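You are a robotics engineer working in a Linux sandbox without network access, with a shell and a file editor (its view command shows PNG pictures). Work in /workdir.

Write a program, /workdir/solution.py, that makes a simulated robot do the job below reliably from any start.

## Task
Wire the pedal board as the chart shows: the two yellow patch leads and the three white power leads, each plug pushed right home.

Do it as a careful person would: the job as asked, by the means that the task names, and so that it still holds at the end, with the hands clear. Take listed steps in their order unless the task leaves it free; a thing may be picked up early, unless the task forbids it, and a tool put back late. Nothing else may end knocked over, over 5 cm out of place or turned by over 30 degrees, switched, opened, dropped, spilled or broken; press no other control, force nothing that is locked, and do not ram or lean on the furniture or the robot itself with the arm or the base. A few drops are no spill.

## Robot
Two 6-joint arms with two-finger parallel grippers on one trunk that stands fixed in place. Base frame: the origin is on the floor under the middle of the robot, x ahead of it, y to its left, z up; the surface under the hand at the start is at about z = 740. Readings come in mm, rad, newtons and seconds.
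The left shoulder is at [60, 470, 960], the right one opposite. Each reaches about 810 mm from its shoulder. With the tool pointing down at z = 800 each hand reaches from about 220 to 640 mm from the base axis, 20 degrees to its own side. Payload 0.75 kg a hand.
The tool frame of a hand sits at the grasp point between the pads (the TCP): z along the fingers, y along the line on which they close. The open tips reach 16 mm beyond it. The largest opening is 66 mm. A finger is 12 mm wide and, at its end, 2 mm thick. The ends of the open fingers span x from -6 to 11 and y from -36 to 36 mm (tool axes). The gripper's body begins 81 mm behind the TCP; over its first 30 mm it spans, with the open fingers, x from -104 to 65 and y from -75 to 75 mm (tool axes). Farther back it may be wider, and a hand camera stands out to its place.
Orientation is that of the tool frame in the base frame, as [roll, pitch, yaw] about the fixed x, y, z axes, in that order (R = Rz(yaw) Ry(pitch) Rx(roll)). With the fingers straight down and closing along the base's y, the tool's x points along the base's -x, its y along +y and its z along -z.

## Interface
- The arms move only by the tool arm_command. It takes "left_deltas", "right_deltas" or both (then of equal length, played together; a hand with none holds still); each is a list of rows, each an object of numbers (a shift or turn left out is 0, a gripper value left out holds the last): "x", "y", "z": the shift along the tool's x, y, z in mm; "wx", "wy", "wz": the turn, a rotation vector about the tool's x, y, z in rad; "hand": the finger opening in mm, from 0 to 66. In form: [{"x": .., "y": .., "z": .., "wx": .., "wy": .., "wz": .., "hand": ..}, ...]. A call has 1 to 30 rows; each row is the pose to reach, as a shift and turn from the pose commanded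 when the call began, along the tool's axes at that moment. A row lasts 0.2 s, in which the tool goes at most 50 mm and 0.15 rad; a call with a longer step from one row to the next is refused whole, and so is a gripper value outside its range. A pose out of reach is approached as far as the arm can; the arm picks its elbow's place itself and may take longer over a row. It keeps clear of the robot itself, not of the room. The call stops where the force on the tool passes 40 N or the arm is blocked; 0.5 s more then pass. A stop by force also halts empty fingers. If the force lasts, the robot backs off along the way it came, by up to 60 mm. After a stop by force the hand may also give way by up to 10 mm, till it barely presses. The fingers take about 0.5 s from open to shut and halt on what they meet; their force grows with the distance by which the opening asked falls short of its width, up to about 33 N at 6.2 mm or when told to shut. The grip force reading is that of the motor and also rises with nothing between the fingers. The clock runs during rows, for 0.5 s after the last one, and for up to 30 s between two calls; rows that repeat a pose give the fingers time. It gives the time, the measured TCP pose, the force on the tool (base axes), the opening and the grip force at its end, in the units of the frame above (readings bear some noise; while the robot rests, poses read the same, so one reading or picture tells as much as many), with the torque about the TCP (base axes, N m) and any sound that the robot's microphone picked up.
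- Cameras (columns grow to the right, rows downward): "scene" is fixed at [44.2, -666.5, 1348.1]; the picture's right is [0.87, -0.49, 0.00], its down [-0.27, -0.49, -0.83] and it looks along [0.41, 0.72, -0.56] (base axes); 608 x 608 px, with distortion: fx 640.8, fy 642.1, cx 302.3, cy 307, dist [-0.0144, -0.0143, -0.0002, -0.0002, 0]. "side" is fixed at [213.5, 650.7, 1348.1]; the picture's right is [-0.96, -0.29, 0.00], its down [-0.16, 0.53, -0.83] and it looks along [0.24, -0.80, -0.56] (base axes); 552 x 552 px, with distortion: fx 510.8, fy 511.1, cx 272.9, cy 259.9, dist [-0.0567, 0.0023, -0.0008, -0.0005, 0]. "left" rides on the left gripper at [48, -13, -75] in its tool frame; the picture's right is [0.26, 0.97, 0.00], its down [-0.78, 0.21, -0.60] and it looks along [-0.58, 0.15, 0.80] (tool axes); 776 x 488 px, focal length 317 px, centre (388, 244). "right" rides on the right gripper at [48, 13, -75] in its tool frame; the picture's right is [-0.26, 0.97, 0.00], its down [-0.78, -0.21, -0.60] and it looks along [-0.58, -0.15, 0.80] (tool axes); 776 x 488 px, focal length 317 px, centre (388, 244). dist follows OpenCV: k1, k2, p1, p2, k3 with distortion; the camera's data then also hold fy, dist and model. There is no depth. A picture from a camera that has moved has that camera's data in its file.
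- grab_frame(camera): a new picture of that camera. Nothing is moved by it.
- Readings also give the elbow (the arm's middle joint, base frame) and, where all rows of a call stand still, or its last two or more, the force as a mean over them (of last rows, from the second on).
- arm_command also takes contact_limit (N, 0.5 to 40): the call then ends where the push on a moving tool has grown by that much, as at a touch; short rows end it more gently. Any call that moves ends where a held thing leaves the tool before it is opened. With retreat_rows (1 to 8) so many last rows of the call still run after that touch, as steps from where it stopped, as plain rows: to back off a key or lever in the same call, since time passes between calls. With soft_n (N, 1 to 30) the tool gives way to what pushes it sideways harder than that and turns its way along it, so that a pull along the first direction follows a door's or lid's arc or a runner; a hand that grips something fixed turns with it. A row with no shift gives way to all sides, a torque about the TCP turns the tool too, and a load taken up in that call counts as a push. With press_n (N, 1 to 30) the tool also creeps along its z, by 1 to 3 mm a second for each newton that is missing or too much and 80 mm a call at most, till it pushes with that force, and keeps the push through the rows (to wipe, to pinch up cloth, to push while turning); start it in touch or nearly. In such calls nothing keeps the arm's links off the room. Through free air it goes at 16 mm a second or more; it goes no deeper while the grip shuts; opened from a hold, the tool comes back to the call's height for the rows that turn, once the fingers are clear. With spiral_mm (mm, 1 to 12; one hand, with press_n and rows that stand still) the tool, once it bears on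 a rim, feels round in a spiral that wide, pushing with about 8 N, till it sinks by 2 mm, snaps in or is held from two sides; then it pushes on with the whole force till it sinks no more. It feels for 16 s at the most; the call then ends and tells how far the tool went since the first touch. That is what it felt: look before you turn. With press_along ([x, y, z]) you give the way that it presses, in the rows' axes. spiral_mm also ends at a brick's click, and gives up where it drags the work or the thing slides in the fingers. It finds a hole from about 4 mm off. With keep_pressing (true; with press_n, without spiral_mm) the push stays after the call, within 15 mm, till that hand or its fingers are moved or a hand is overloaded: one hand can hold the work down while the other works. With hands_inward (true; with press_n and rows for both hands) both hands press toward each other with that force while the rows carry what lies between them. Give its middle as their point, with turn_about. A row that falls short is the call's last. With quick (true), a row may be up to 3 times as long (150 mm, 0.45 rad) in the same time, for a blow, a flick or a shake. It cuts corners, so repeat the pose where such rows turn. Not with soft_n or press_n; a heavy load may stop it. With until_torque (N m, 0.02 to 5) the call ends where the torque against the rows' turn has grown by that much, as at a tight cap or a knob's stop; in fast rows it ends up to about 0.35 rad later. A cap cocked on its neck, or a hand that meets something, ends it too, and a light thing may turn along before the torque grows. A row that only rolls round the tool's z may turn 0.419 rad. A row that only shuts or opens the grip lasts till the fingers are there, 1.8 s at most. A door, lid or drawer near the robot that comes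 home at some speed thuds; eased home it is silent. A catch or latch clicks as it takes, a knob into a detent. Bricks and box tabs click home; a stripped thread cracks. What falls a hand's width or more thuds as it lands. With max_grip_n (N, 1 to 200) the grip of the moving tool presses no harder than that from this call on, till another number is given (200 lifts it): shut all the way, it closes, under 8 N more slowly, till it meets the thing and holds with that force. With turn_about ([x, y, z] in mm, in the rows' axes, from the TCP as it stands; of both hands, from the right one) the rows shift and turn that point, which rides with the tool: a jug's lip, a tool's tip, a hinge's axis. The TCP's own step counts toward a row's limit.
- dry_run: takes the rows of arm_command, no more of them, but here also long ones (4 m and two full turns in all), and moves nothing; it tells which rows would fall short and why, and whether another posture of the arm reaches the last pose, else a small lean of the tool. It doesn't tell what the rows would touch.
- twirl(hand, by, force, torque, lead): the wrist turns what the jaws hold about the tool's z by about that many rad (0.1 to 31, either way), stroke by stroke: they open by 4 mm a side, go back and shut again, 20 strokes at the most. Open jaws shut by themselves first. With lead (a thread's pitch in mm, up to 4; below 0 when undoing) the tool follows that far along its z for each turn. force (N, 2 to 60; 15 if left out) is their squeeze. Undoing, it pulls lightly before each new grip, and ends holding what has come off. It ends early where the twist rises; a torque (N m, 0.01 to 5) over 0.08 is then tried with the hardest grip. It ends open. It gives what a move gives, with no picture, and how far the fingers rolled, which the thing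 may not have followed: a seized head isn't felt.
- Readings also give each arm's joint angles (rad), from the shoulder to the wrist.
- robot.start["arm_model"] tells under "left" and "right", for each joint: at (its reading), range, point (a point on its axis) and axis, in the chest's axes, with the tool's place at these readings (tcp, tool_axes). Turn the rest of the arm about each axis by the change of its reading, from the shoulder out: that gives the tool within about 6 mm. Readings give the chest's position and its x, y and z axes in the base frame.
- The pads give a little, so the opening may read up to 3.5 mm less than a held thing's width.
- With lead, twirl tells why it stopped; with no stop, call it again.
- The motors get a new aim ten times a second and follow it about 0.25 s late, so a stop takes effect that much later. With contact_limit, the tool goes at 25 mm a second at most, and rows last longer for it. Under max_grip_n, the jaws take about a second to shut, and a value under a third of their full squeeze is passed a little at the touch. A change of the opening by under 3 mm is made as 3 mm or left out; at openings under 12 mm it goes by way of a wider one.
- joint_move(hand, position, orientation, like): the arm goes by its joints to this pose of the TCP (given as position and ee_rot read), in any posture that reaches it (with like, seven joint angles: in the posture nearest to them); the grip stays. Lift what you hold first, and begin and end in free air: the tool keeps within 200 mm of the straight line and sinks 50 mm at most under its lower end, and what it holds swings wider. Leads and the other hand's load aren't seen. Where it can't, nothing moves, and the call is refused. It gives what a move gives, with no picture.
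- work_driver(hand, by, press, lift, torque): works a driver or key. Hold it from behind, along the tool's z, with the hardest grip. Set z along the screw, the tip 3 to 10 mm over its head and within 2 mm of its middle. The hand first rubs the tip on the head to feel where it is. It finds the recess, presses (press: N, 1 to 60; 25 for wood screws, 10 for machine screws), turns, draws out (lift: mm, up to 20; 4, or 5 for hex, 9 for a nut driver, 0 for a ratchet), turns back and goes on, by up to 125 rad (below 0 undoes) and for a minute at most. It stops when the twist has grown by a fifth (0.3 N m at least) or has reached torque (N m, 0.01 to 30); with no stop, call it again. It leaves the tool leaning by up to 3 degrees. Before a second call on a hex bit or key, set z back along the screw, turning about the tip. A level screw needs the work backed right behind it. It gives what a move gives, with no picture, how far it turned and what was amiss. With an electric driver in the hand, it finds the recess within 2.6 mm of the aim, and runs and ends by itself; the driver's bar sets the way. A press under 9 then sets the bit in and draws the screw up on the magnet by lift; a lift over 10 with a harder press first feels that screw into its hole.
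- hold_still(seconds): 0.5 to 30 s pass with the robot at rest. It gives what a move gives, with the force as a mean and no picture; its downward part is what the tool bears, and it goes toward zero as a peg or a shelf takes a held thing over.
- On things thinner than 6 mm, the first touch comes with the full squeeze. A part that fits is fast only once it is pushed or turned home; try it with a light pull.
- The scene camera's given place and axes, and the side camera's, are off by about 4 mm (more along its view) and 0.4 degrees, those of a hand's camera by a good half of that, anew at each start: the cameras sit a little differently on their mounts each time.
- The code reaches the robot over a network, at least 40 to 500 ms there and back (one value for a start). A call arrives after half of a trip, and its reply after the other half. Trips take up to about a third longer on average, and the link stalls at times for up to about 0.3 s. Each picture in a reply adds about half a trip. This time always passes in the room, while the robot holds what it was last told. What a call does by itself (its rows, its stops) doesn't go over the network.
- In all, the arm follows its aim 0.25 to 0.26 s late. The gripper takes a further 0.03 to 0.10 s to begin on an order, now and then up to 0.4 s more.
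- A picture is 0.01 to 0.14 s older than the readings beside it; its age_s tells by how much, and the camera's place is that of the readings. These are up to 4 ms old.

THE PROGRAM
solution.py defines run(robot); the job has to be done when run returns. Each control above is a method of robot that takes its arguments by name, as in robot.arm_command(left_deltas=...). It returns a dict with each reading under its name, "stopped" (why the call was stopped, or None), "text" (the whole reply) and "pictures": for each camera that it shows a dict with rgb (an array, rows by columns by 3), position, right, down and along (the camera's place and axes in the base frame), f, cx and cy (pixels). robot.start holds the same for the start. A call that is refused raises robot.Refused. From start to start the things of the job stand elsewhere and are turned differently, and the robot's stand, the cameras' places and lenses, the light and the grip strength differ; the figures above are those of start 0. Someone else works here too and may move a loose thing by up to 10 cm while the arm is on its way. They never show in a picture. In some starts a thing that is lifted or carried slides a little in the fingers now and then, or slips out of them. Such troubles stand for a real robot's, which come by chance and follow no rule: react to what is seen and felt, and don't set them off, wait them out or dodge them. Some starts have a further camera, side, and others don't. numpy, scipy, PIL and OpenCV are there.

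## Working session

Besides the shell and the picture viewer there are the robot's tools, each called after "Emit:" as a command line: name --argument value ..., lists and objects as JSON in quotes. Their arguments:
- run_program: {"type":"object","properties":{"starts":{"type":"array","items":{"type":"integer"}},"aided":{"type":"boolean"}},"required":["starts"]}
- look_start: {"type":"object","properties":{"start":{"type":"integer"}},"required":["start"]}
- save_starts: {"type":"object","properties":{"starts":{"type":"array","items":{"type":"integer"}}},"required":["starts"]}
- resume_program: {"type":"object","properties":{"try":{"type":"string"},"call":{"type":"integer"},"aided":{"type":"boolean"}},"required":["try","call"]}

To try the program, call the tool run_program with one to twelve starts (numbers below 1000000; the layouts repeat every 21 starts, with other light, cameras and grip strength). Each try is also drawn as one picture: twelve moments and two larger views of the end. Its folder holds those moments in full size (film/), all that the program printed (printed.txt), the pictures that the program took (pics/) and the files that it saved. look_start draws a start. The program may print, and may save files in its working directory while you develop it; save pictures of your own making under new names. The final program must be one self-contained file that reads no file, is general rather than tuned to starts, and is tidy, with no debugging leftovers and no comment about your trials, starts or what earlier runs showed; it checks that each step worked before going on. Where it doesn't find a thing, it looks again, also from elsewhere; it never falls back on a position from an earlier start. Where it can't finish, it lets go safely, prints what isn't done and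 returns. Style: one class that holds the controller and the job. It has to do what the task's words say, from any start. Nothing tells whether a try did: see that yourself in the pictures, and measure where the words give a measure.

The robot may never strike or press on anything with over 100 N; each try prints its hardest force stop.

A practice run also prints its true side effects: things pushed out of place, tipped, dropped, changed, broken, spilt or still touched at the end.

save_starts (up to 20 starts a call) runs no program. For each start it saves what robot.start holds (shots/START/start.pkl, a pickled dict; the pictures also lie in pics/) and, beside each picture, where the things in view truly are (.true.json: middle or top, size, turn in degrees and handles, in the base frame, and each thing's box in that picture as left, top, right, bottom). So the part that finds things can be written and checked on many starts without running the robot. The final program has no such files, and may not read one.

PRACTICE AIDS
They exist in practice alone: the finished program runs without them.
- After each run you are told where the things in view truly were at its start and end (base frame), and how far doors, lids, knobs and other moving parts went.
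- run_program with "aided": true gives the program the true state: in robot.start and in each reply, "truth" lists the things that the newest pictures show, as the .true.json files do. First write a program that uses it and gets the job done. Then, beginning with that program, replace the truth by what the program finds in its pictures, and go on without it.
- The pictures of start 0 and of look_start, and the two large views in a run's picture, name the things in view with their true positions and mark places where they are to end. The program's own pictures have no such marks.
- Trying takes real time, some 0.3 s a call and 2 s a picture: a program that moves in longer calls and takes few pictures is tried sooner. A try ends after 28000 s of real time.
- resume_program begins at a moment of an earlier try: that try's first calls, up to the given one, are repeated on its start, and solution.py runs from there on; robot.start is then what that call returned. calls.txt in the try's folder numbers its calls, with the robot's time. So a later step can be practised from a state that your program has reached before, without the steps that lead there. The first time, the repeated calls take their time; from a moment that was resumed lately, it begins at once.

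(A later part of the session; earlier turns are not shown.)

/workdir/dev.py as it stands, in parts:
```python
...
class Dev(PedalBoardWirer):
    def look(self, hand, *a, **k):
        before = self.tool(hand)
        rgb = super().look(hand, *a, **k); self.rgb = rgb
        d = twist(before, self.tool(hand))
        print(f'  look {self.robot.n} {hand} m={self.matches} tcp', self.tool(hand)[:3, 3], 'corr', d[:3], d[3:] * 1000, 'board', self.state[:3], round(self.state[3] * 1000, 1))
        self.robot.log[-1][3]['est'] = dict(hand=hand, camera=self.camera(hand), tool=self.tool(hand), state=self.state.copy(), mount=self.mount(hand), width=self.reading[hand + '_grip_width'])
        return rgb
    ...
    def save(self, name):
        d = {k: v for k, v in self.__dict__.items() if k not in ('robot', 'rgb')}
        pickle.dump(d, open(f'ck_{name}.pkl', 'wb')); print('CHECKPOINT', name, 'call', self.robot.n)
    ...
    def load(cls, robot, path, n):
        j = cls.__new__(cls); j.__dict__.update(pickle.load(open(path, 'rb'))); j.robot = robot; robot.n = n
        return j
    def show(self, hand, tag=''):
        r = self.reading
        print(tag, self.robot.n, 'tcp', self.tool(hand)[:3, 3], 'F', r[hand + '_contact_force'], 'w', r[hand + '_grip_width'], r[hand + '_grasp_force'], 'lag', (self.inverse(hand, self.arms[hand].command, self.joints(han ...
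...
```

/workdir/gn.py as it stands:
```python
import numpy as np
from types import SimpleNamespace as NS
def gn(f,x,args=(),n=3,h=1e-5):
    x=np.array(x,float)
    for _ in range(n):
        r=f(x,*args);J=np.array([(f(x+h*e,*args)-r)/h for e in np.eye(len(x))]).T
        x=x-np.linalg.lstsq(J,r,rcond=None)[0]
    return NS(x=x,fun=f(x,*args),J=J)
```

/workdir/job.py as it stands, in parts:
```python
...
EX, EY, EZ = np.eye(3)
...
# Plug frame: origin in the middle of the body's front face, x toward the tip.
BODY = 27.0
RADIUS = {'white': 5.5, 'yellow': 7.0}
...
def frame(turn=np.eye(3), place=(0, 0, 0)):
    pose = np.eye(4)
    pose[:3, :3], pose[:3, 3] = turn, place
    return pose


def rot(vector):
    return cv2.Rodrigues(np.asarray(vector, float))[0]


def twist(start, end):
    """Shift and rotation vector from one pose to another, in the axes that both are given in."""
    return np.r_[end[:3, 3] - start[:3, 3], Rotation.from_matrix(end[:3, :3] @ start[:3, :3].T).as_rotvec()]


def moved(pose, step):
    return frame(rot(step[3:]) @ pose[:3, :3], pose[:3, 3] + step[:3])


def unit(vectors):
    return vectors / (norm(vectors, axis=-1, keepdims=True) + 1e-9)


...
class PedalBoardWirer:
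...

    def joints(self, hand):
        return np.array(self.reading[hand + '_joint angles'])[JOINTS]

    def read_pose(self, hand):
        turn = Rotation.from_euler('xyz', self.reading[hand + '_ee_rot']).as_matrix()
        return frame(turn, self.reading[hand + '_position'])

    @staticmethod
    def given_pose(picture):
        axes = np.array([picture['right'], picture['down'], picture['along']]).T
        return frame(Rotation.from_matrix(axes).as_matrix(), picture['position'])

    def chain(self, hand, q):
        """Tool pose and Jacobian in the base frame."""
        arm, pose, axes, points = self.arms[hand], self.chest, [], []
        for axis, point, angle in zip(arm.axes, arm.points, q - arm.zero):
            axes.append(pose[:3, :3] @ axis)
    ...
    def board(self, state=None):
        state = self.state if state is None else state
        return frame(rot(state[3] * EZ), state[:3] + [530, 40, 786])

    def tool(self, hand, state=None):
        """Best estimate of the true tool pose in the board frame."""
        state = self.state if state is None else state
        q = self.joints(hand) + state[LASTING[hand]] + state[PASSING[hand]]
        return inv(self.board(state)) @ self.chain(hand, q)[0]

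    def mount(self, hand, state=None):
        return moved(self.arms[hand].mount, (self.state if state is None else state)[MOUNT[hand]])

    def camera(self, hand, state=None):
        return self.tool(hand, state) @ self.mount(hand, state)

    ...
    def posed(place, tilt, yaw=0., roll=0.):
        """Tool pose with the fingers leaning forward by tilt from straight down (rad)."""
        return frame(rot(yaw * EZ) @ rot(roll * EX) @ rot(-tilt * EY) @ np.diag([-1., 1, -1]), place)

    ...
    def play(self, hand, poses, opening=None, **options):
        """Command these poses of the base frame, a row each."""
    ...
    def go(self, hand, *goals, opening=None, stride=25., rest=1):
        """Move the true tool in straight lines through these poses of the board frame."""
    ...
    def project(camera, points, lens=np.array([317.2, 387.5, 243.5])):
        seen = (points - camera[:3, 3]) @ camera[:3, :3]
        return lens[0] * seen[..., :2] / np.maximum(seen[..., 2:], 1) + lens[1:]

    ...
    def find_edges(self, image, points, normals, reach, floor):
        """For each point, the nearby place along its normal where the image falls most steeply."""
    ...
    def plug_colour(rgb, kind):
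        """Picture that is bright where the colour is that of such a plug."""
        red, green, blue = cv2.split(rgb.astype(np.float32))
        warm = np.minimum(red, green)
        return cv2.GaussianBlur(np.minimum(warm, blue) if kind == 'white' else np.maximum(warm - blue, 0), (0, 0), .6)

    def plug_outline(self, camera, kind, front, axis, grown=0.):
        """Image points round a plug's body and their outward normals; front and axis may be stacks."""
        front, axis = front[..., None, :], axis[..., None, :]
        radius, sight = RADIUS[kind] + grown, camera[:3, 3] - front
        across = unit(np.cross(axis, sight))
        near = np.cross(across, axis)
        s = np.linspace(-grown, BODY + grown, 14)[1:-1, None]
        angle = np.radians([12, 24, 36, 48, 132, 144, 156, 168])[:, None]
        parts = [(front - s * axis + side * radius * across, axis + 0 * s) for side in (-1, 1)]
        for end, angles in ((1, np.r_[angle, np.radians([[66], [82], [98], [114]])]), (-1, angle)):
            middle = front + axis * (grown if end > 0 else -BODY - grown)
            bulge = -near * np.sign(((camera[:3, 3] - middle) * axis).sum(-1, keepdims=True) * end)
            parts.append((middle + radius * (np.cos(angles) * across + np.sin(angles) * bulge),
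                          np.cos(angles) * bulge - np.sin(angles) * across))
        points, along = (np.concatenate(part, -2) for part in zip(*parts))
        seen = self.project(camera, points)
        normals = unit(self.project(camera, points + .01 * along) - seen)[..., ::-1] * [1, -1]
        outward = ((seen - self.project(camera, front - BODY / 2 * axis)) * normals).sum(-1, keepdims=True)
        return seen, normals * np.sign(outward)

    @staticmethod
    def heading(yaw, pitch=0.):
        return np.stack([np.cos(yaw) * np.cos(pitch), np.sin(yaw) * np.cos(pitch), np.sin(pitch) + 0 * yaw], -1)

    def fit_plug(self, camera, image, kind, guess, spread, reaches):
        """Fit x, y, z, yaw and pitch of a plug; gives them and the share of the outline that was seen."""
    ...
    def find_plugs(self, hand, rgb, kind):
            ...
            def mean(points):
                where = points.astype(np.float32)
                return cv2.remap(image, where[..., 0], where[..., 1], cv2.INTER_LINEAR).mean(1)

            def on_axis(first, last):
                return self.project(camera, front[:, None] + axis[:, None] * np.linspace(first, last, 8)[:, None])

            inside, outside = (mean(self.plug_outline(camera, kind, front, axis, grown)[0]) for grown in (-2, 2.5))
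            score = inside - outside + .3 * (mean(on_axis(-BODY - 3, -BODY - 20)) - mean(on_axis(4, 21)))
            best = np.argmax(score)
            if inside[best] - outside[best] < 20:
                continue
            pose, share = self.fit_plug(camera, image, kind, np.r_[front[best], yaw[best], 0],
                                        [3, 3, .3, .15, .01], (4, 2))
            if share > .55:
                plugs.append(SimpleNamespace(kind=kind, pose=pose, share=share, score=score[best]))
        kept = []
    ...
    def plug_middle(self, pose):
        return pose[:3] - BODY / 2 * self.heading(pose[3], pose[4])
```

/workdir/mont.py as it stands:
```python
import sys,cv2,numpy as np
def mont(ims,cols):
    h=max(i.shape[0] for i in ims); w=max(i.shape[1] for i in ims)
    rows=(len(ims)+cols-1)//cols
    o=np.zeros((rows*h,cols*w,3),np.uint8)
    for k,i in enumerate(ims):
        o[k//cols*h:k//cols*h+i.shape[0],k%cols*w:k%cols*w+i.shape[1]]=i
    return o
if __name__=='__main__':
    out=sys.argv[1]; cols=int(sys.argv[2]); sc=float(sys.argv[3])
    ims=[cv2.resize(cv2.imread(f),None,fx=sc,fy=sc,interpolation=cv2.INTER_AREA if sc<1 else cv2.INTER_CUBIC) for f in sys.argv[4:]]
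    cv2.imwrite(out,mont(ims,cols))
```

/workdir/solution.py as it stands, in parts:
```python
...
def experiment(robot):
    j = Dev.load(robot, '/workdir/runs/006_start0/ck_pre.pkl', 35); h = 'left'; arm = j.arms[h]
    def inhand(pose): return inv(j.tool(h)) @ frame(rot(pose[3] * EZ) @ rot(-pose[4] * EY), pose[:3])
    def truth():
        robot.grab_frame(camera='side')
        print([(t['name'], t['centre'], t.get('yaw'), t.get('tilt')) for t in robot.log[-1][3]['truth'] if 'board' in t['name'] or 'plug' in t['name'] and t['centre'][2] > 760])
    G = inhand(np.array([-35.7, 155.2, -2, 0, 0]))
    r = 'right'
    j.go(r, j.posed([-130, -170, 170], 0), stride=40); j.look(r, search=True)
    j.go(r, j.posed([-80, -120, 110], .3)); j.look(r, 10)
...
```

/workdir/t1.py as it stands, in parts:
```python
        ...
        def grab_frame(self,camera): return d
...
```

```bash
cd /workdir && grep -v -E "^(left_|right_|chest)" runs/009_start0/printed.txt
```

```text
  look 37 right m=14 tcp [-130.6 -171.2  169.9] corr [ 0.6  0.5 -0.6] [  1.8 -22.  -34.3] board [  0.1 -71.2   2.7] 1.8
  look 39 right m=20 tcp [ -78.2 -120.9  111.1] corr [ 1.8 -0.7  0.5] [-3.2  2.2 -1.8] board [  0.7 -71.8   3.1] 2.9
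 41 tcp [ 24.1 -54.2  40.5] F [-11.3, -8.5, 25.7] w 0.0 22.4 lag [ -3.2 -30.7  -1.1  48.   81.2 -54.5]
t: 52.2
right joints allow a turn about the tool's z of: [1.92, -4.014]
x -32 42 tcp [-47.3 156.1  12.1] F [1.4, -2.9, -2.2] w 12.3 32.8 lag [ -1.8 -20.   -1.2  -8.5  -1.3   9.4]
x -26 43 tcp [-44.1 153.8  10. ] F [-3.9, 2.9, 1.9] w 12.3 32.6 lag [ -6.8   5.3  -3.2 -14.4  -4.4   8.4]
x -19 44 tcp [-43.8 150.5   6.3] F [-8.1, 4.9, 0.7] w 12.3 33.0 lag [-18.6   4.  -10.4 -20.3   0.9   2.5]
F 4 45 tcp [-43.3 150.9   6.3] F [-2.8, -0.4, -1.8] w 12.3 33.6 lag [-15.5  -7.4  -1.5 -11.6  -0.2  11. ]
     right [-11.0, -9.0, 27.9] []
F 7 46 tcp [-43.3 150.7   6.3] F [-4.3, -0.4, -2.4] w 12.3 33.2 lag [-30.6  -8.4  -6.2  -6.3   0.6  -6.1]
     right [-12.0, -8.7, 26.7] []
F 10 47 tcp [-43.1 151.4   6. ] F [-9.7, 1.6, -1.7] w 12.3 33.0 lag [-41.8  -9.5  -7.8 -18.   -0.5   6.9]
     right [-11.4, -9.8, 27.1] []
F 13 48 tcp [-42.4 151.3   6.2] F [-12.7, 1.6, -1.2] w 12.3 33.0 lag [-54.7 -10.5  -9.5 -16.8   1.2  -0.1]
     right [-10.9, -8.3, 26.7] []
F 13 49 tcp [-42.9 151.    5.8] F [-12.9, 2.2, -0.9] w 12.3 33.0 lag [-56.7 -10.5 -11.5 -17.8   1.1  -0.1]
     right [-11.4, -8.7, 26.9] []
F 0 50 tcp [-42.4 150.    6.7] F [-1.3, -0.5, 0.0] w 12.3 33.2 lag [ 0. -6.  4. -5.  0. -3.]
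     right [-12.4, -9.3, 26.8] []
[('yellow patch plug', [493.0, 117.0, 782.0], 89.0, 97), ('pedal board', [581.0, -33.0, 782.0], -90.0, 0)]
x -19 52 tcp [-43.1 149.4   8. ] F [-3.0, -3.9, -3.6] w 12.3 33.3 lag [-21.6 -23.7   2.9 -18.1   0.3   2.3]
x -21 53 tcp [-42.8 149.5   8.2] F [-0.6, -4.8, -4.3] w 12.3 33.1 lag [-21.5 -26.9   6.9 -18.4   0.3   8.7]
x -23 54 tcp [-43.1 150.3   8.4] F [-1.0, -3.6, -3.9] w 12.3 33.1 lag [-18.2 -28.1   9.5 -19.9   0.3  16.2]
x -26 55 tcp [-43.  152.8   9.8] F [1.4, -5.0, -3.5] w 12.3 33.1 lag [-11.2 -25.8   8.8 -10.    4.1   5.3]
[('yellow patch plug', [493.0, 119.0, 786.0], 88.0, 99), ('pedal board', [581.0, -33.0, 782.0], -90.0, 0)]
x -22 57 tcp [-42.6 151.9  10.2] F [-8.9, 4.1, 2.4] w 12.3 32.5 lag [-17.9   5.4  -8.3  -8.7  -2.1  -4. ]
x -19 58 tcp [-42.5 150.7   8.6] F [-9.1, 4.2, 1.5] w 12.3 33.2 lag [-22.8   5.2 -14.1 -13.7  -2.9  -1.3]
F 5 59 tcp [-42.6 150.5   8.5] F [-5.1, 2.1, -0.6] w 12.3 33.3 lag [-17.5  -6.5  -0.9 -17.9  -0.9  11.9]
     right [-11.7, -8.3, 27.2] []
F 10 60 tcp [-42.4 149.6   8.9] F [-9.7, 1.6, 0.1] w 12.3 33.0 lag [-37.1  -7.   -5.7 -10.9  -0.    1.9]
     right [-9.6, -7.7, 26.0] []
F 15 61 tcp [-41.9 150.5   8.2] F [-13.8, 3.5, -0.4] w 12.3 32.9 lag [-51.9  -7.5 -11.5 -20.7   2.    6.9]
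     right [-8.9, -7.3, 25.3] []
F 18 62 tcp [-41.9 150.    7.6] F [-13.9, 1.0, -1.6] w 12.3 32.9 lag [-64.7  -7.8 -13.9 -21.1   3.2   0.8]
     right [-9.9, -7.2, 26.0] []
F 21 63 tcp [-41.8 149.6   7.6] F [-16.7, 1.7, -1.3] w 12.3 33.4 lag [-77.   -8.2 -14.3 -25.3  -2.4  -0.2]
     right [-9.7, -7.3, 25.3] []
[('yellow patch plug', [494.0, 116.0, 784.0], 89.0, 105), ('pedal board', [581.0, -33.0, 782.0], -90.0, 0)]
F 24 65 tcp [-41.  149.8   6.3] F [-18.2, 0.7, -0.8] w 12.3 33.0 lag [-85.3 -10.5 -18.6 -20.6   3.8  -8.2]
     right [-8.8, -7.3, 25.7] []
F 27 66 tcp [-40.8 148.9   6.2] F [-21.9, 4.0, -0.6] w 12.3 32.4 lag [-98.3  -8.9 -19.  -30.7   1.2  -4.2]
     right [-9.5, -6.6, 25.4] []
[('yellow patch plug', [495.0, 115.0, 783.0], 90.0, 107), ('pedal board', [581.0, -33.0, 782.0], -90.0, 0)]
F 30 68 tcp [-39.9 149.2   5.7] F [-22.6, 2.6, -2.0] w 12.5 32.9 lag [-106.9   -9.2  -22.4  -34.9    1.4    3.8]
     right [-9.1, -8.0, 24.7] []
F 33 69 tcp [-39.  148.7   5.7] F [-23.2, 1.5, -3.2] w 12.5 32.5 lag [-119.8   -9.6  -26.   -24.7    1.6   -2.6]
     right [-7.8, -4.9, 24.0] []
[('yellow patch plug', [496.0, 115.0, 782.0], 90.0, 109), ('pedal board', [582.0, -33.0, 782.0], -90.0, 0)]
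F 15 71 tcp [-38.1 148.1   6.5] F [-13.6, 2.2, -0.1] w 12.5 32.9 lag [-53.9  -7.6  -5.8 -27.1  -3.3   9.8]
     right [-8.8, -6.0, 27.9] []
F 0 72 tcp [-39.3 147.7   6.1] F [0.2, 0.7, -1.0] w 12.5 32.6 lag [-2.  -6.   0.  -7.  -2.   3.9]
     right [-9.8, -6.0, 25.3] []
[('yellow patch plug', [495.0, 114.0, 782.0], 91.0, 110), ('pedal board', [582.0, -33.0, 782.0], -90.0, 0)]
  look 74 left m=0 tcp [-39.3 147.7   6.1] corr [0. 0. 0.] [0. 0. 0.] board [  0.7 -71.8   3.1] 2.9
real 108 calls 74
```

```bash
cd /workdir && cat > e5.py <<'E'
def experiment(robot):
    j = Dev.load(robot, '/workdir/runs/006_start0/ck_pre.pkl', 35); h = 'left'; arm = j.arms[h]
    j.reading = robot.start
    def inhand(pose): return inv(j.tool(h)) @ frame(rot(pose[3] * EZ) @ rot(-pose[4] * EY), pose[:3])
    def truth():
        robot.grab_frame(camera='side')
        print([(t['name'], t['centre'], t.get('yaw'), t.get('tilt')) for t in robot.log[-1][3]['truth'] if 'board' in t['name'] or 'plug' in t['name'] and t['centre'][2] > 760])
    G = inhand(np.array([-35.7, 155.2, -2, 0, 0]))
    for k in range(5):
        j.go(h, frame(place=[-33, 155, -.7]) @ inv(G), stride=5); e = (j.tool(h) @ G)[:3, 3]; print(e)
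        if norm(e[1:] - [155, -.7]) < .5: break
    for x in (-28, -24, -19):
        j.go(h, frame(place=[x, 155, -.7]) @ inv(G), stride=5); j.show(h, f'x {x}')
    j.save('in')
    K = np.array([63, 400, 330, 100, 150, 30.])
    def force(F, extra):
        q = j.joints(h); T, J = j.chain(h, q); J[:3] /= 1000
        arm_ = j.board()[:3, :3] @ (j.tool(h)[:3, :3] @ G[:3, 3]) / 1000
        f = j.board()[:3, 0] * F
        tau = J.T @ np.r_[f + extra, np.cross(arm_, f)]
        lag = tau / K + [0, -.006, 0, 0, 0, 0]
        goal = j.chain(h, q + lag)[0]; d = twist(arm.command, goal)
        j.play(h, [moved(arm.command, d * min(1, k / 3)) for k in range(1, 6)])
        j.show(h, f'F {F}')
        print('     right', j.reading['right_contact_force'], [l for l in j.reading['text'].split('\n') if not l.startswith(('left', 'right', 'chest', 't:'))])
    for F in (4, 7, 10, 13, 13, 0): force(F, [0, -.2 * F, 0])
    truth()
    for x in (-19, -21, -23, -25):
        j.go(h, frame(place=[x, 155, -.7]) @ inv(G), stride=5); j.show(h, f'x {x}')
    truth()
    for x in (-22, -19):
        j.go(h, frame(place=[x, 155, -.7]) @ inv(G), stride=5); j.show(h, f'x {x}')
    for F in (5, 10, 15, 18, 21, 24, 27, 30, 33, 15, 0):
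        force(F, [0, -.3 * F, -.2 * F])
        if F in (21, 27, 33): truth()
    truth(); j.look(h)
E
sed -i "s#j = Dev.load(robot, '/workdir/runs/006_start0/ck_pre.pkl', 35)#j = Dev.load(robot, '/workdir/runs/006_start0/ck_pre.pkl', 41)#" e5.py
cat job.py dev.py e5.py > solution.py
```

```text
(no output)
```

Emit:
resume_program --try "009_start0" --call 41 --aided true

```text
start 0: the program ran to its end; ended at 97 s after 38 calls; force stops 0; side effects: pedal board is still touched; pb lead1 a is still touched; picture: runs/010_start0/film.png
truly, at the start (base frame, mm): yellow patch lead middle [341.0, 82.0, 743.0]; yellow patch plug middle [450.0, 112.0, 747.0], turned 93.0 degrees; yellow patch plug middle [453.0, 64.0, 747.0], turned 93.0 degrees; yellow patch lead middle [357.0, -93.0, 743.0]; yellow patch plug middle [469.0, -107.0, 747.0], turned 70.0 degrees; yellow patch plug middle [453.0, -152.0, 747.0], turned 70.0 degrees; white power lead middle [346.0, 178.0, 742.0]; white power plug middle [456.0, 205.0, 745.0], turned 92.0 degrees; white power plug middle [457.0, 157.0, 745.0], turned 92.0 degrees; white power lead middle [342.0, 14.0, 742.0]; white power plug middle [455.0, 22.0, 745.0], turned 82.0 degrees; white power plug middle [448.0, -25.0, 745.0], turned 82.0 degrees; white power lead middle [311.0, -277.0, 742.0]; white power plug middle [418.0, -241.0, 745.0], turned 96.0 degrees; white power plug middle [423.0, -289.0, 745.0], turned 96.0 degrees; red-tipped pole piece middle [380.0, 355.0, 754.0], turned -90.0 degrees
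truly, at the end (base frame, mm): yellow patch lead middle [391.0, 118.0, 758.0]; yellow patch plug middle [515.0, 122.0, 786.0], turned 90.0 degrees; yellow patch plug middle [470.0, 44.0, 747.0], turned 69.0 degrees; yellow patch lead middle [357.0, -93.0, 743.0]; yellow patch plug middle [469.0, -107.0, 747.0], turned 70.0 degrees; yellow patch plug middle [453.0, -152.0, 747.0], turned 70.0 degrees; white power lead middle [346.0, 178.0, 742.0]; white power plug middle [456.0, 205.0, 745.0], turned 92.0 degrees; white power plug middle [457.0, 157.0, 745.0], turned 92.0 degrees; white power lead middle [342.0, 14.0, 742.0]; white power plug middle [455.0, 22.0, 745.0], turned 82.0 degrees; white power plug middle [448.0, -25.0, 745.0], turned 82.0 degrees; white power lead middle [311.0, -277.0, 742.0]; white power plug middle [418.0, -241.0, 745.0], turned 96.0 degrees; white power plug middle [423.0, -289.0, 745.0], turned 96.0 degrees; pedal board middle [582.0, -33.0, 782.0], turned -90.0 degrees
p [-39.6 156.1  10. ] F [3.7, -2.7, -3.7] w 12.6 33.0 lag [ 10.  -22.6  10.3  -8.7  -9.2   3.7]
[('yellow patch plug', [498.0, 123.0, 786.0], 88.0, 91), ('pedal board', [581.0, -33.0, 782.0], -90.0, 0)]
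x -22 62 tcp [-36.4 156.7   9.8] F [-3.2, 3.6, 2.6] w 12.6 32.7 lag [ 3.3  9.  -8.6 -9.3  1.9  6.1]
x -19 63 tcp [-34.1 156.1  10.7] F [-5.6, 5.8, 2.5] w 12.6 32.8 lag [  5.3  10.8 -11.3  -7.7   3.8  -1.8]
F 5 64 tcp [-33.9 156.6  10.6] F [-2.5, -0.3, 0.3] w 12.6 33.4 lag [-15.7  -6.5  -1.9 -14.8  -1.1   8.9]
     right [-11.6, -10.2, 27.8] []
F 10 65 tcp [-32.6 156.4  11.1] F [-6.7, 0.4, -0.9] w 12.6 33.3 lag [-32.2  -7.   -5.8  -8.7   2.8  -0.2]
     right [-8.6, -6.4, 28.0] []
F 15 66 tcp [-31.6 157.4  10.8] F [-8.1, -0.2, -1.7] w 12.6 32.9 lag [-48.8  -7.5 -10.7 -18.5  -0.3   8.7]
     right [-11.4, -8.4, 26.9] []
F 18 67 tcp [-30.2 156.8  11.4] F [-7.5, -1.3, -4.9] w 12.6 32.7 lag [-60.   -7.8 -12.1 -13.7   2.8   0.7]
     right [-11.3, -8.4, 27.2] []
F 21 68 tcp [-28.4 157.2  10.5] F [-10.2, -1.1, -4.9] w 12.6 32.7 lag [-66.6 -10.1 -11.4 -33.8   4.2  12.6]
     right [-11.4, -8.0, 27.8] []
[('yellow patch plug', [509.0, 123.0, 786.0], 88.0, 90), ('pedal board', [581.0, -33.0, 782.0], -90.0, 0)]
F 24 70 tcp [-27.  156.7  10.8] F [-15.4, 2.1, -2.2] w 12.6 33.0 lag [-78.8  -8.5 -14.9 -31.9   3.2   6.6]
     right [-8.3, -6.6, 24.8] []
F 27 71 tcp [-25.2 157.   11.4] F [-18.1, 1.7, -0.9] w 12.6 32.9 lag [-90.4  -8.8 -19.2 -19.9  -1.8  -4.4]
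     right [-9.3, -7.1, 26.0] []
[('yellow patch plug', [511.0, 123.0, 786.0], 89.0, 89), ('pedal board', [581.0, -33.0, 782.0], -90.0, 0)]
F 30 73 tcp [-24.1 156.5  11.3] F [-22.6, 3.2, 0.5] w 12.6 33.3 lag [-99.5  -9.1 -20.6 -37.9   2.5   4.5]
     right [-9.0, -5.5, 24.9] []
F 33 74 tcp [-21.6 156.8  10.9] F [-21.8, 0.7, -3.4] w 12.6 33.4 lag [-108.1  -11.3  -24.2  -23.5    4.5   -0.8]
     right [-9.2, -7.1, 26.1] []
[('yellow patch plug', [515.0, 123.0, 786.0], 89.0, 89), ('pedal board', [582.0, -33.0, 782.0], -90.0, 0)]
F 15 76 tcp [-21.4 157.2  10.8] F [-12.4, 1.2, 0.4] w 12.6 33.1 lag [-50.1  -7.6  -9.9 -22.5  -3.8   3.7]
     right [-10.4, -7.6, 27.4] []
F 0 77 tcp [-21.2 157.   11. ] F [-2.8, 2.7, 0.6] w 12.6 33.1 lag [-0. -6.  1. -1. -0.  2.]
     right [-9.3, -6.9, 26.6] []
[('yellow patch plug', [515.0, 122.0, 786.0], 90.0, 89), ('pedal board', [582.0, -33.0, 782.0], -90.0, 0)]
  look 79 left m=4 tcp [-22.7 155.9  12.2] corr [-1.5 -1.   1.1] [-2.5  1.5 -0.6] board [  9.2 -59.7   3.6] 20.7
real 74 calls 79
```

```bash
cd /workdir && head -24 runs/010_start0/printed.txt; head -45 runs/009_start0/calls.txt | tail -12
```

```text
[-33.2 155.6  -0.6]
[-32.9 155.4  -1.5]
[-31.3 155.4  -0. ]
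[-32.7 156.9  -1.3]
[-33.3 154.7  -2.1]
x -28 47 tcp [-42.5 155.3  10. ] F [-3.8, 3.2, 2.2] w 12.3 33.0 lag [ -1.4   6.6  -1.1 -16.1  -2.5  13.2]
x -24 48 tcp [-38.2 155.3   9.6] F [-2.7, 3.4, 0.4] w 12.3 33.0 lag [  0.2   5.9  -2.  -15.3   1.5   9.3]
x -19 49 tcp [-35.1 155.3   8.9] F [-6.7, 6.7, 4.6] w 12.3 32.7 lag [-1.7  6.7 -6.2 -8.2  4.2 -3.4]
CHECKPOINT in call 49
F 4 50 tcp [-34.8 155.8   8.8] F [-3.2, -0.1, 0.2] w 12.3 33.2 lag [-14.9  -7.4  -1.5 -13.6  -0.2  11.9]
     right [-12.2, -8.5, 26.1] []
F 7 51 tcp [-34.  156.3   8.7] F [-5.7, 2.5, -0.6] w 12.3 33.1 lag [-26.5  -8.4  -5.2 -11.3   2.5   0.9]
     right [-12.5, -8.9, 27.5] []
F 10 52 tcp [-33.4 156.3   9. ] F [-6.7, -1.0, -2.0] w 12.3 33.1 lag [-40.1  -9.5  -4.9 -21.9  -0.8  13.8]
     right [-11.2, -8.1, 27.3] []
F 13 53 tcp [-32.1 156.6   9. ] F [-7.9, -0.7, -1.8] w 12.3 32.7 lag [-50.7 -10.5 -11.6 -11.7   5.8  -0.2]
     right [-11.6, -8.6, 27.2] []
F 13 54 tcp [-30.4 156.3  10.2] F [-7.3, -1.8, -2.7] w 12.3 33.5 lag [-51.6 -10.5  -6.6 -16.5   0.8  10.8]
     right [-11.7, -7.5, 27.4] []
F 0 55 tcp [-29.6 156.7  10.4] F [0.8, -1.5, -1.2] w 12.3 32.6 lag [ 2.  -6.   2.  -5.   0.  -3.9]
     right [-11.2, -9.3, 27.1] []
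[('yellow patch plug', [507.0, 123.0, 786.0], 89.0, 89), ('pedal board', [581.0, -33.0, 782.0], -90.0, 0)]
x -19 57 tcp [-30.7 157.1   9.7] F [6.8, -2.9, -1.9] w 12.3 33.2 lag [11.1  4.7  8.6 -8.1  9.2 11.2]
x -21 58 tcp [-31.8 156.1  10.3] F [12.2, -9.5, -8.0] w 12.3 32.6 lag [ 13.5 -24.5  10.8   3.2  12.5   4.9]
34 38.1 s arm_command
35 38.3 s grab_frame
36 40.4 s arm_command
37 40.6 s grab_frame
38 45.2 s arm_command
39 45.3 s grab_frame
40 47.5 s arm_command
41 52.2 s arm_command
42 53.2 s arm_command
43 54.5 s arm_command
44 55.8 s arm_command
45 57.4 s arm_command
```

```bash
cd /workdir && python - <<'E'
import cv2
from mont import mont
def c(n,x,y,w=150,h=130,s=6):
    I=cv2.imread(f'/workdir/runs/006_start0/pics/{n}_left.png')[::-1,::-1]
    return cv2.resize(I[y:y+h,x:x+w],None,fx=s,fy=s,interpolation=cv2.INTER_CUBIC)
cv2.imwrite('/workdir/tmp/a.png',mont([c('012',310,310),c('012',110,260,200,130,4.5),c('026',630,300,146),c('007',200,320,200,160,4.5)],2))
E
```

```text
(no output)
```

View /workdir/tmp/a.png

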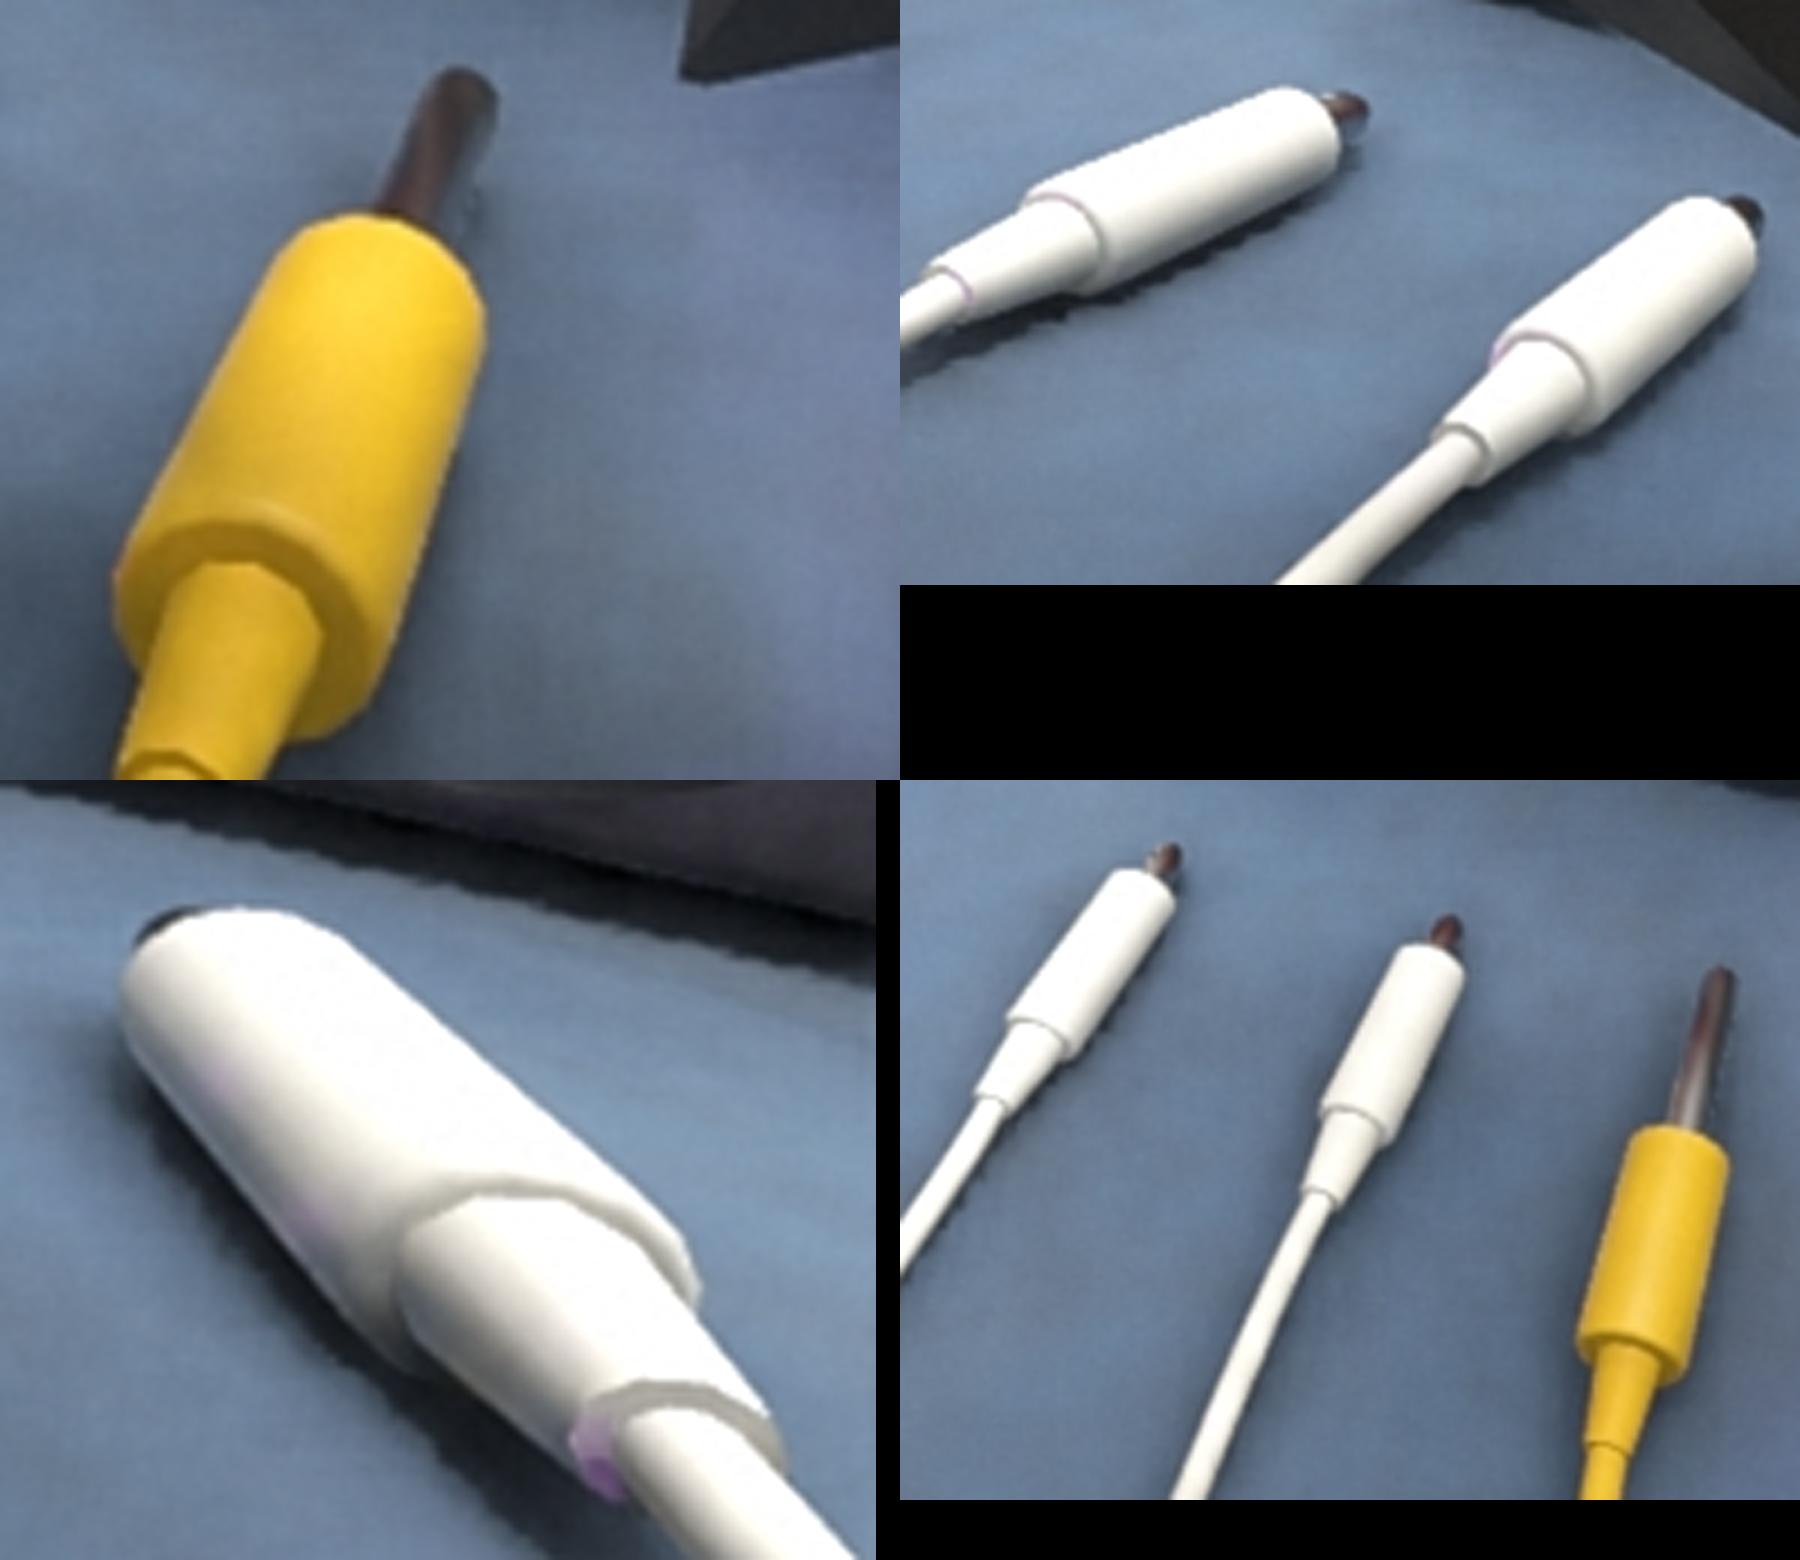

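```bash
cd /workdir && cat > rp.py <<'E'
import pickle,glob,numpy as np,cv2,os,json
np.set_printoptions(linewidth=200,suppress=True,precision=2)
def looks(run):
    run=glob.glob(f'/workdir/runs/{run:03d}_*')[0]
    log=pickle.load(open(run+'/log.pkl','rb'));files=[f for f in sorted(glob.glob(run+'/pics/*.png'),key=lambda f:int(os.path.basename(f).split('_')[0])) if not os.path.basename(f).startswith('000')]
    G=[l for l in log if l[1]=='grab_frame'];files=files[-len(G):]
    return {l[0]:dict(l[3].get('est',{}),file=f,truth=l[3].get('truth'),cam=l[2]['camera']) for l,f in zip(G,files)}
def rgb(l): return np.ascontiguousarray(cv2.imread(l['file'])[...,::-1])
def blank(cls,s=0):
    class R: start=pickle.load(open(f'/workdir/shots/{s}/start.pkl','rb'))
    return cls(R())
E
python - <<'E'
import re
s=open('/workdir/job.py').read()
a=s.index("    def plug_outline");b=s.index("    @staticmethod\n    def heading")
s=s[:a]+'''    def plug_outline(self, camera, kind, front, axis, grown=0.):
        """Image points round a plug's body and their outward normals; front and axis may be stacks."""
        front, axis = front[..., None, :], axis[..., None, :]
        radius = RADIUS[kind] - ROUNDING
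        across = unit(np.cross(axis, camera[:3, 3] - front))
        near = np.cross(across, axis)
        s = np.linspace(0, BODY[kind], 14)[1:-1, None]
        angle = np.radians([12, 24, 36, 48, 132, 144, 156, 168])[:, None]
        parts = [(front - s * axis + side * radius * across, axis + 0 * s) for side in (-1, 1)]
        for end, angles in ((1, np.r_[angle, np.radians([[66], [82], [98], [114]])]), (-1, angle)):
            middle = front - axis * (ROUNDING if end > 0 else BODY[kind] - ROUNDING)
            bulge = -near * np.sign(((camera[:3, 3] - middle) * axis).sum(-1, keepdims=True) * end)
            parts.append((middle + radius * (np.cos(angles) * across + np.sin(angles) * bulge),
                          np.cos(angles) * bulge - np.sin(angles) * across))
        points, along = (np.concatenate(part, -2) for part in zip(*parts))
        seen = self.project(camera, points)
        normals = unit(self.project(camera, points + .01 * along) - seen)[..., ::-1] * [1, -1]
        outward = ((seen - self.project(camera, front - BODY[kind] / 2 * axis)) * normals).sum(-1, keepdims=True)
        normals *= np.sign(outward)
        local = (points - camera[:3, 3]) @ camera[:3, :3]
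        slant = np.hypot(1, (normals * local[..., :2] / local[..., 2:]).sum(-1, keepdims=True))
        return seen + normals * (ROUNDING + grown) * 317.2 / local[..., 2:] * slant, normals

'''+s[b:]
s=s.replace("BODY = 27.0","BODY = {'white': 27.0, 'yellow': 27.0}\nROUNDING = 1.0").replace("on_axis(-BODY - 3, -BODY - 20)","on_axis(-30, -47)").replace("BODY / 2 * self.heading","13 * self.heading")
open('/workdir/job.py','w').write(s)
E
cat > a5.py <<'E'
from rp import *
import job
from job import *
from gn import gn
j=blank(PedalBoardWirer);L=looks(6)
P=[('white',[-55.3,189.7,-40.5,.035,0]),('white',[-64.2,5.4,-40.5,-.14,0]),('white',[-56.7,237.7,-40.5,.035,0]),('yellow',[-71,145,-39,.055,0]),('yellow',[-69,97,-39,.055,0]),('white',[-57,53,-40.5,-.14,0])]
for kind in RADIUS:
  D=[]
  for n in (4,6,8,10,12,14,18,22):
    l=L[n];im=j.plug_colour(rgb(l),kind)
    for k,p in P:
        if k!=kind: continue
        x,sh=j.fit_plug(l['camera'],im,k,np.array(p),[3,3,1,.1,.02],(12,6,3,2))
        if sh>.88:
            uv,nn=j.plug_outline(l['camera'],k,x[:3],j.heading(x[3],x[4]));e,g=j.find_edges(im,uv,nn,2,10)
            g&=abs(((e-uv)*nn).sum(1))<1.2
            D.append((n,l['camera'],x,e,nn,g,p))
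  def res(x):
    job.BODY[kind]=x[0];job.ROUNDING=x[1];r=[]
    for i,(n,c,_,e,nn,g,p) in enumerate(D):
        y=x[3+4*i:7+4*i];uv,_=j.plug_outline(c,kind,y[:3],j.heading(y[3]));r.append((((uv-e)*nn).sum(1)+x[2])[g])
    return np.concatenate(r)
  o=gn(res,np.r_[27,1,0,np.concatenate([d[2][:4] for d in D])],n=4);print(kind,o.x[:3],o.fun.std())
  for i,d in enumerate(D): y=o.x[3+4*i:7+4*i];print(d[0],y[:3]-[0,0,RADIUS[kind]],np.degrees(y[3]).round(2),norm(d[1][:3,3]-y[:3]).round())
E
python a5.py
```

```text
white [28.43  1.98  0.37] 0.22352314968136766
4 [-48.42 191.34 -59.  ] 2.06 327.0
4 [-58.89  -0.26 -56.27] -8.55 353.0
4 [-50.16 241.46 -58.69] 1.75 335.0
6 [-50.74 191.61 -51.88] 2.2 245.0
6 [-52.04 241.48 -52.54] 2.38 263.0
6 [-52.8   50.72 -51.31] -7.98 245.0
8 [-52.27 190.66 -48.3 ] 2.35 174.0
8 [-53.28 240.32 -49.02] 2.76 197.0
10 [-52.5  190.53 -47.32] 2.5 156.0
10 [-54.11 239.52 -47.49] 2.84 182.0
10 [-54.89  51.85 -47.1 ] -8.56 157.0
12 [-54.45 239.01 -47.01] 3.06 174.0
12 [-55.49  52.24 -46.47] -8.64 146.0
14 [-54.71 238.89 -46.8 ] 3.43 171.0
14 [-55.73  52.37 -46.37] -8.73 142.0
18 [-56.44  52.23 -46.2 ] -8.66 137.0
22 [-55.85  52.39 -46.22] -8.87 137.0
yellow [28.53  1.41  0.27] 0.21186550432499163
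4 [-61.46 143.88 -71.74] 3.39 330.0
4 [-57.44  91.21 -74.14] 3.29 339.0
6 [-65.4  145.89 -58.15] 3.52 233.0
6 [-61.79  94.97 -59.08] 3.37 237.0
10 [-67.97 145.37 -49.12] 3.75 131.0
10 [-65.04  95.72 -49.07] 3.08 134.0
12 [-68.15 145.35 -48.28] 3.8 119.0
12 [-65.12  95.74 -48.23] 3.0 122.0
14 [-68.2  145.43 -48.  ] 3.98 115.0
14 [-65.56  95.86 -47.71] 2.96 117.0
18 [-68.97 145.17 -47.66] 3.95 110.0
22 [-68.66 145.31 -47.4 ] 4.16 109.0
```

```bash
cd /workdir && python - <<'E'
s=open('a5.py').read()
s=s[:s.index("  def res(x)")]+'''  R0=RADIUS[kind]
  def res(x):
    job.BODY[kind]=x[0];job.ROUNDING=x[1];RADIUS[kind]=x[3];r=[]
    for i,(n,c,_,e,nn,g,p) in enumerate(D):
        y=x[4+3*i:7+3*i];uv,_=j.plug_outline(c,kind,np.r_[y[:2],-46+R0],j.heading(y[2]));r.append((((uv-e)*nn).sum(1)+x[2])[g])
    return np.concatenate(r)
  o=gn(res,np.r_[27,1,0,R0,np.concatenate([d[2][[0,1,3]] for d in D])],n=4);print(kind,o.x[:4],o.fun.std())
  for i,d in enumerate(D): y=o.x[4+3*i:7+3*i];print(d[0],y[:2],np.degrees(y[2]).round(2))
'''
open('a5.py','w').write(s)
E
python a5.py
```

```text
white [27.5   1.61 -0.03  5.56] 0.23513141682349975
4 [-54.63 189.69] 2.06
4 [-63.55   5.22] -8.62
4 [-56.16 237.67] 1.78
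6 [-54.52 189.63] 2.21
6 [-56.15 237.67] 2.47
6 [-56.21  52.71] -8.06
8 [-54.62 189.39] 2.36
8 [-56.17 237.45] 2.98
10 [-54.85 189.33] 2.5
10 [-56.67 237.19] 2.89
10 [-56.87  52.94] -8.67
12 [-56.74 236.87] 3.01
12 [-56.76  52.89] -8.59
14 [-56.89 236.82] 3.32
14 [-56.95  52.99] -8.68
18 [-57.38  52.69] -8.53
22 [-56.87  52.9 ] -8.76
yellow [26.6   0.83 -0.38  6.9 ] 0.2303444663854207
4 [-72.21 144.71] 3.04
4 [-69.43  97.  ] 3.15
6 [-72.2  144.62] 3.5
6 [-69.25  96.81] 3.13
10 [-72.74 144.45] 3.75
10 [-69.87  96.89] 3.06
12 [-72.69 144.34] 3.7
12 [-69.73  96.82] 3.11
14 [-72.9  144.36] 3.9
14 [-69.85  96.78] 2.91
18 [-73.48 144.11] 3.95
22 [-72.95 144.32] 4.06
```

```bash
cd /workdir && python - <<'E'
s=open('job.py').read()
s=s.replace("BODY = {'white': 27.0, 'yellow': 27.0}\nROUNDING = 1.0","BODY = {'white': 27.2, 'yellow': 26.8}\nROUNDING = 1.1")
s=s.replace("np.maximum(warm - blue, 0)","warm - blue")
open('job.py','w').write(s)
E
cat > e6.py <<'E'
def experiment(robot):
    j = Dev.load(robot, '/workdir/runs/006_start0/ck_pre.pkl', 35); h = 'left'; arm = j.arms[h]
    N = j.posed([0, 0, 0], np.radians(40))
    def truth():
        robot.grab_frame(camera='side')
        print([(t['name'], t['centre'], t.get('yaw'), t.get('tilt')) for t in robot.log[-1][3]['truth'] if 'board' in t['name'] or 'plug' in t['name'] and t['centre'][2] > 760])
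    def measure(g):
        rgb = j.look(h)
        g, sh = j.fit_plug(N @ j.mount(h), j.plug_colour(rgb, 'yellow'), 'yellow', g * [1, 0, 1, 0, 1], [3, .3, 3, .006, .1], (8, 4, 2))
        return g, inv(N) @ frame(rot(g[3] * EZ) @ rot(-g[4] * EY), g[:3])
    g, G = measure(np.array([16, 0, -11.5, 0, 0]))
    j.go(h, frame(place=[-35, 156.5, 1]) @ inv(G), stride=5); g, G = measure(g); print((j.tool(h) @ G)[:3, 3]); truth()
    along = list(map(float, arm.command[:3, :3].T @ j.board()[:3, 0]))
    j.reading = robot.arm_command(left_deltas=[{}] * 5, press_n=14, spiral_mm=3, press_along=along)
    j.show(h); print([l for l in j.reading['text'].split('\n') if not l.startswith(('left', 'right', 'chest'))]); truth(); measure(g)
    j.reading = robot.arm_command(left_deltas=[{}] * 2); j.show(h)
    j.reading = robot.arm_command(left_deltas=[{}] * 25, press_n=14, soft_n=1, press_along=along)
    j.show(h); print([l for l in j.reading['text'].split('\n') if not l.startswith(('left', 'right', 'chest'))]); truth(); measure(g)
    j.reading = robot.arm_command(left_deltas=[{}] * 2); j.show(h)
E
cat job.py dev.py e6.py > solution.py; cat > a6.py <<'E'
from rp import *
from job import *
M,log=pickle.load(open('runs/005_start2/log.pkl','rb'))
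j=blank(PedalBoardWirer,2);A=[];B=[];C=[]
for l in log[2:]:
    j.reading=l['r'];q=j.joints('left');u=2*np.pi/4096;q2=np.round(q/u)*u
    A.append(twist(j.chain('left',q)[0],j.read_pose('left')));B.append(twist(j.chain('left',q2)[0],j.read_pose('left')));C.append(q-q2)
print(np.std(A,0)*[1,1,1,1e3,1e3,1e3],np.std(B,0)*[1,1,1,1e3,1e3,1e3],np.abs(C).max(0)*1e3)
E
python a6.py
```

```text
[0.26 0.31 0.33 0.81 0.83 1.11] [0.38 0.43 0.32 0.89 0.88 1.36] [0.77 0.73 0.77 0.74 0.74 0.75]
```

Emit:
resume_program --try "006_start0" --call 35 --aided true

```text
start 0: the program ran to its end; ended at 68 s after 12 calls; force stops 0; side effects: pb lead1 a is still touched; picture: runs/011_start0/film.png
truly, at the start (base frame, mm): yellow patch lead middle [341.0, 82.0, 743.0]; yellow patch plug middle [450.0, 112.0, 747.0], turned 93.0 degrees; yellow patch plug middle [453.0, 64.0, 747.0], turned 93.0 degrees; yellow patch lead middle [357.0, -93.0, 743.0]; yellow patch plug middle [469.0, -107.0, 747.0], turned 70.0 degrees; yellow patch plug middle [453.0, -152.0, 747.0], turned 70.0 degrees; white power lead middle [346.0, 178.0, 742.0]; white power plug middle [456.0, 205.0, 745.0], turned 92.0 degrees; white power plug middle [457.0, 157.0, 745.0], turned 92.0 degrees; white power lead middle [342.0, 14.0, 742.0]; white power plug middle [455.0, 22.0, 745.0], turned 82.0 degrees; white power plug middle [448.0, -25.0, 745.0], turned 82.0 degrees; white power lead middle [311.0, -277.0, 742.0]; white power plug middle [418.0, -241.0, 745.0], turned 96.0 degrees; white power plug middle [423.0, -289.0, 745.0], turned 96.0 degrees; red-tipped pole piece middle [380.0, 355.0, 754.0], turned -90.0 degrees
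truly, at the end (base frame, mm): yellow patch lead middle [373.0, 110.0, 765.0]; yellow patch plug middle [494.0, 114.0, 797.0], turned 89.0 degrees; yellow patch plug middle [463.0, 52.0, 747.0], turned 78.0 degrees; yellow patch lead middle [357.0, -93.0, 743.0]; yellow patch plug middle [469.0, -107.0, 747.0], turned 70.0 degrees; yellow patch plug middle [453.0, -152.0, 747.0], turned 70.0 degrees; white power lead middle [346.0, 178.0, 742.0]; white power plug middle [456.0, 205.0, 745.0], turned 92.0 degrees; white power plug middle [457.0, 157.0, 745.0], turned 92.0 degrees; white power lead middle [342.0, 14.0, 742.0]; white power plug middle [455.0, 22.0, 745.0], turned 82.0 degrees; white power plug middle [448.0, -25.0, 745.0], turned 82.0 degrees; white power lead middle [311.0, -277.0, 742.0]; white power plug middle [418.0, -241.0, 745.0], turned 96.0 degrees; white power plug middle [423.0, -289.0, 745.0], turned 96.0 degrees; pedal board middle [581.0, -33.0, 782.0], turned -90.0 degrees
  look 36 left m=4 tcp [-52.  155.1   9.2] corr [-0.  0.  0.] [-0.1  0.1  0. ] board [ -2.4 -73.2   2.5] -3.0
   fit yellow [ 15.6  -0.  -10.9] [0.1 1.2] 0.84
  look 38 left m=0 tcp [-50.3 157.1  11.9] corr [0. 0. 0.] [0. 0. 0.] board [ -2.4 -73.2   2.5] -3.0
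   fit yellow [ 15.4  -0.1 -10.9] [-0.   0.9] 0.86
[-35.1 157.    0.7]
[('yellow patch plug', [487.0, 125.0, 786.0], 90.0, 89), ('pedal board', [581.0, -33.0, 782.0], -90.0, 0)]
 40 tcp [-41.8 148.1  21.8] F [-19.5, 8.5, -0.7] w 12.3 32.9 lag [  11.1  -27.2   70.6 -148.7  -18.1  170.5]
['t: 58.5', 'the left tool went since the first touch: [2.3, -4.4, 3.8]']
[('yellow patch plug', [494.0, 115.0, 797.0], 88.0, 86), ('pedal board', [581.0, -33.0, 782.0], -90.0, 0)]
  look 42 left m=6 tcp [-41.7 147.8  22.6] corr [ 0.1 -0.2  0.8] [-2.6 -1.   0.9] board [ -1.9 -72.6   3. ] -3.3
   fit yellow [ 14.2  -0.  -11.2] [ 0.1 -0.2] 0.86
 43 tcp [-41.2 147.7  23.2] F [-19.7, 8.0, -0.6] w 12.3 32.9 lag [  11.1  -27.2   72.6 -148.7  -20.1  169.5]
 44 tcp [-41.4 147.6  22.8] F [-17.7, 6.6, -2.7] w 12.3 33.0 lag [  10.1  -28.2   72.6 -145.7  -21.1  165.5]
['t: 65.9']
[('yellow patch plug', [494.0, 114.0, 797.0], 89.0, 86), ('pedal board', [581.0, -33.0, 782.0], -90.0, 0)]
  look 46 left m=0 tcp [-41.4 147.6  22.8] corr [0. 0. 0.] [0. 0. 0.] board [ -1.9 -72.6   3. ] -3.3
   fit yellow [ 14.2  -0.1 -11.2] [ 0.2 -0.3] 0.84
 47 tcp [-41.1 147.1  23.3] F [-18.1, 5.8, -2.3] w 12.3 33.1 lag [  10.1  -28.2   74.6 -147.7  -21.1  165.5]
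real 62 calls 47
```

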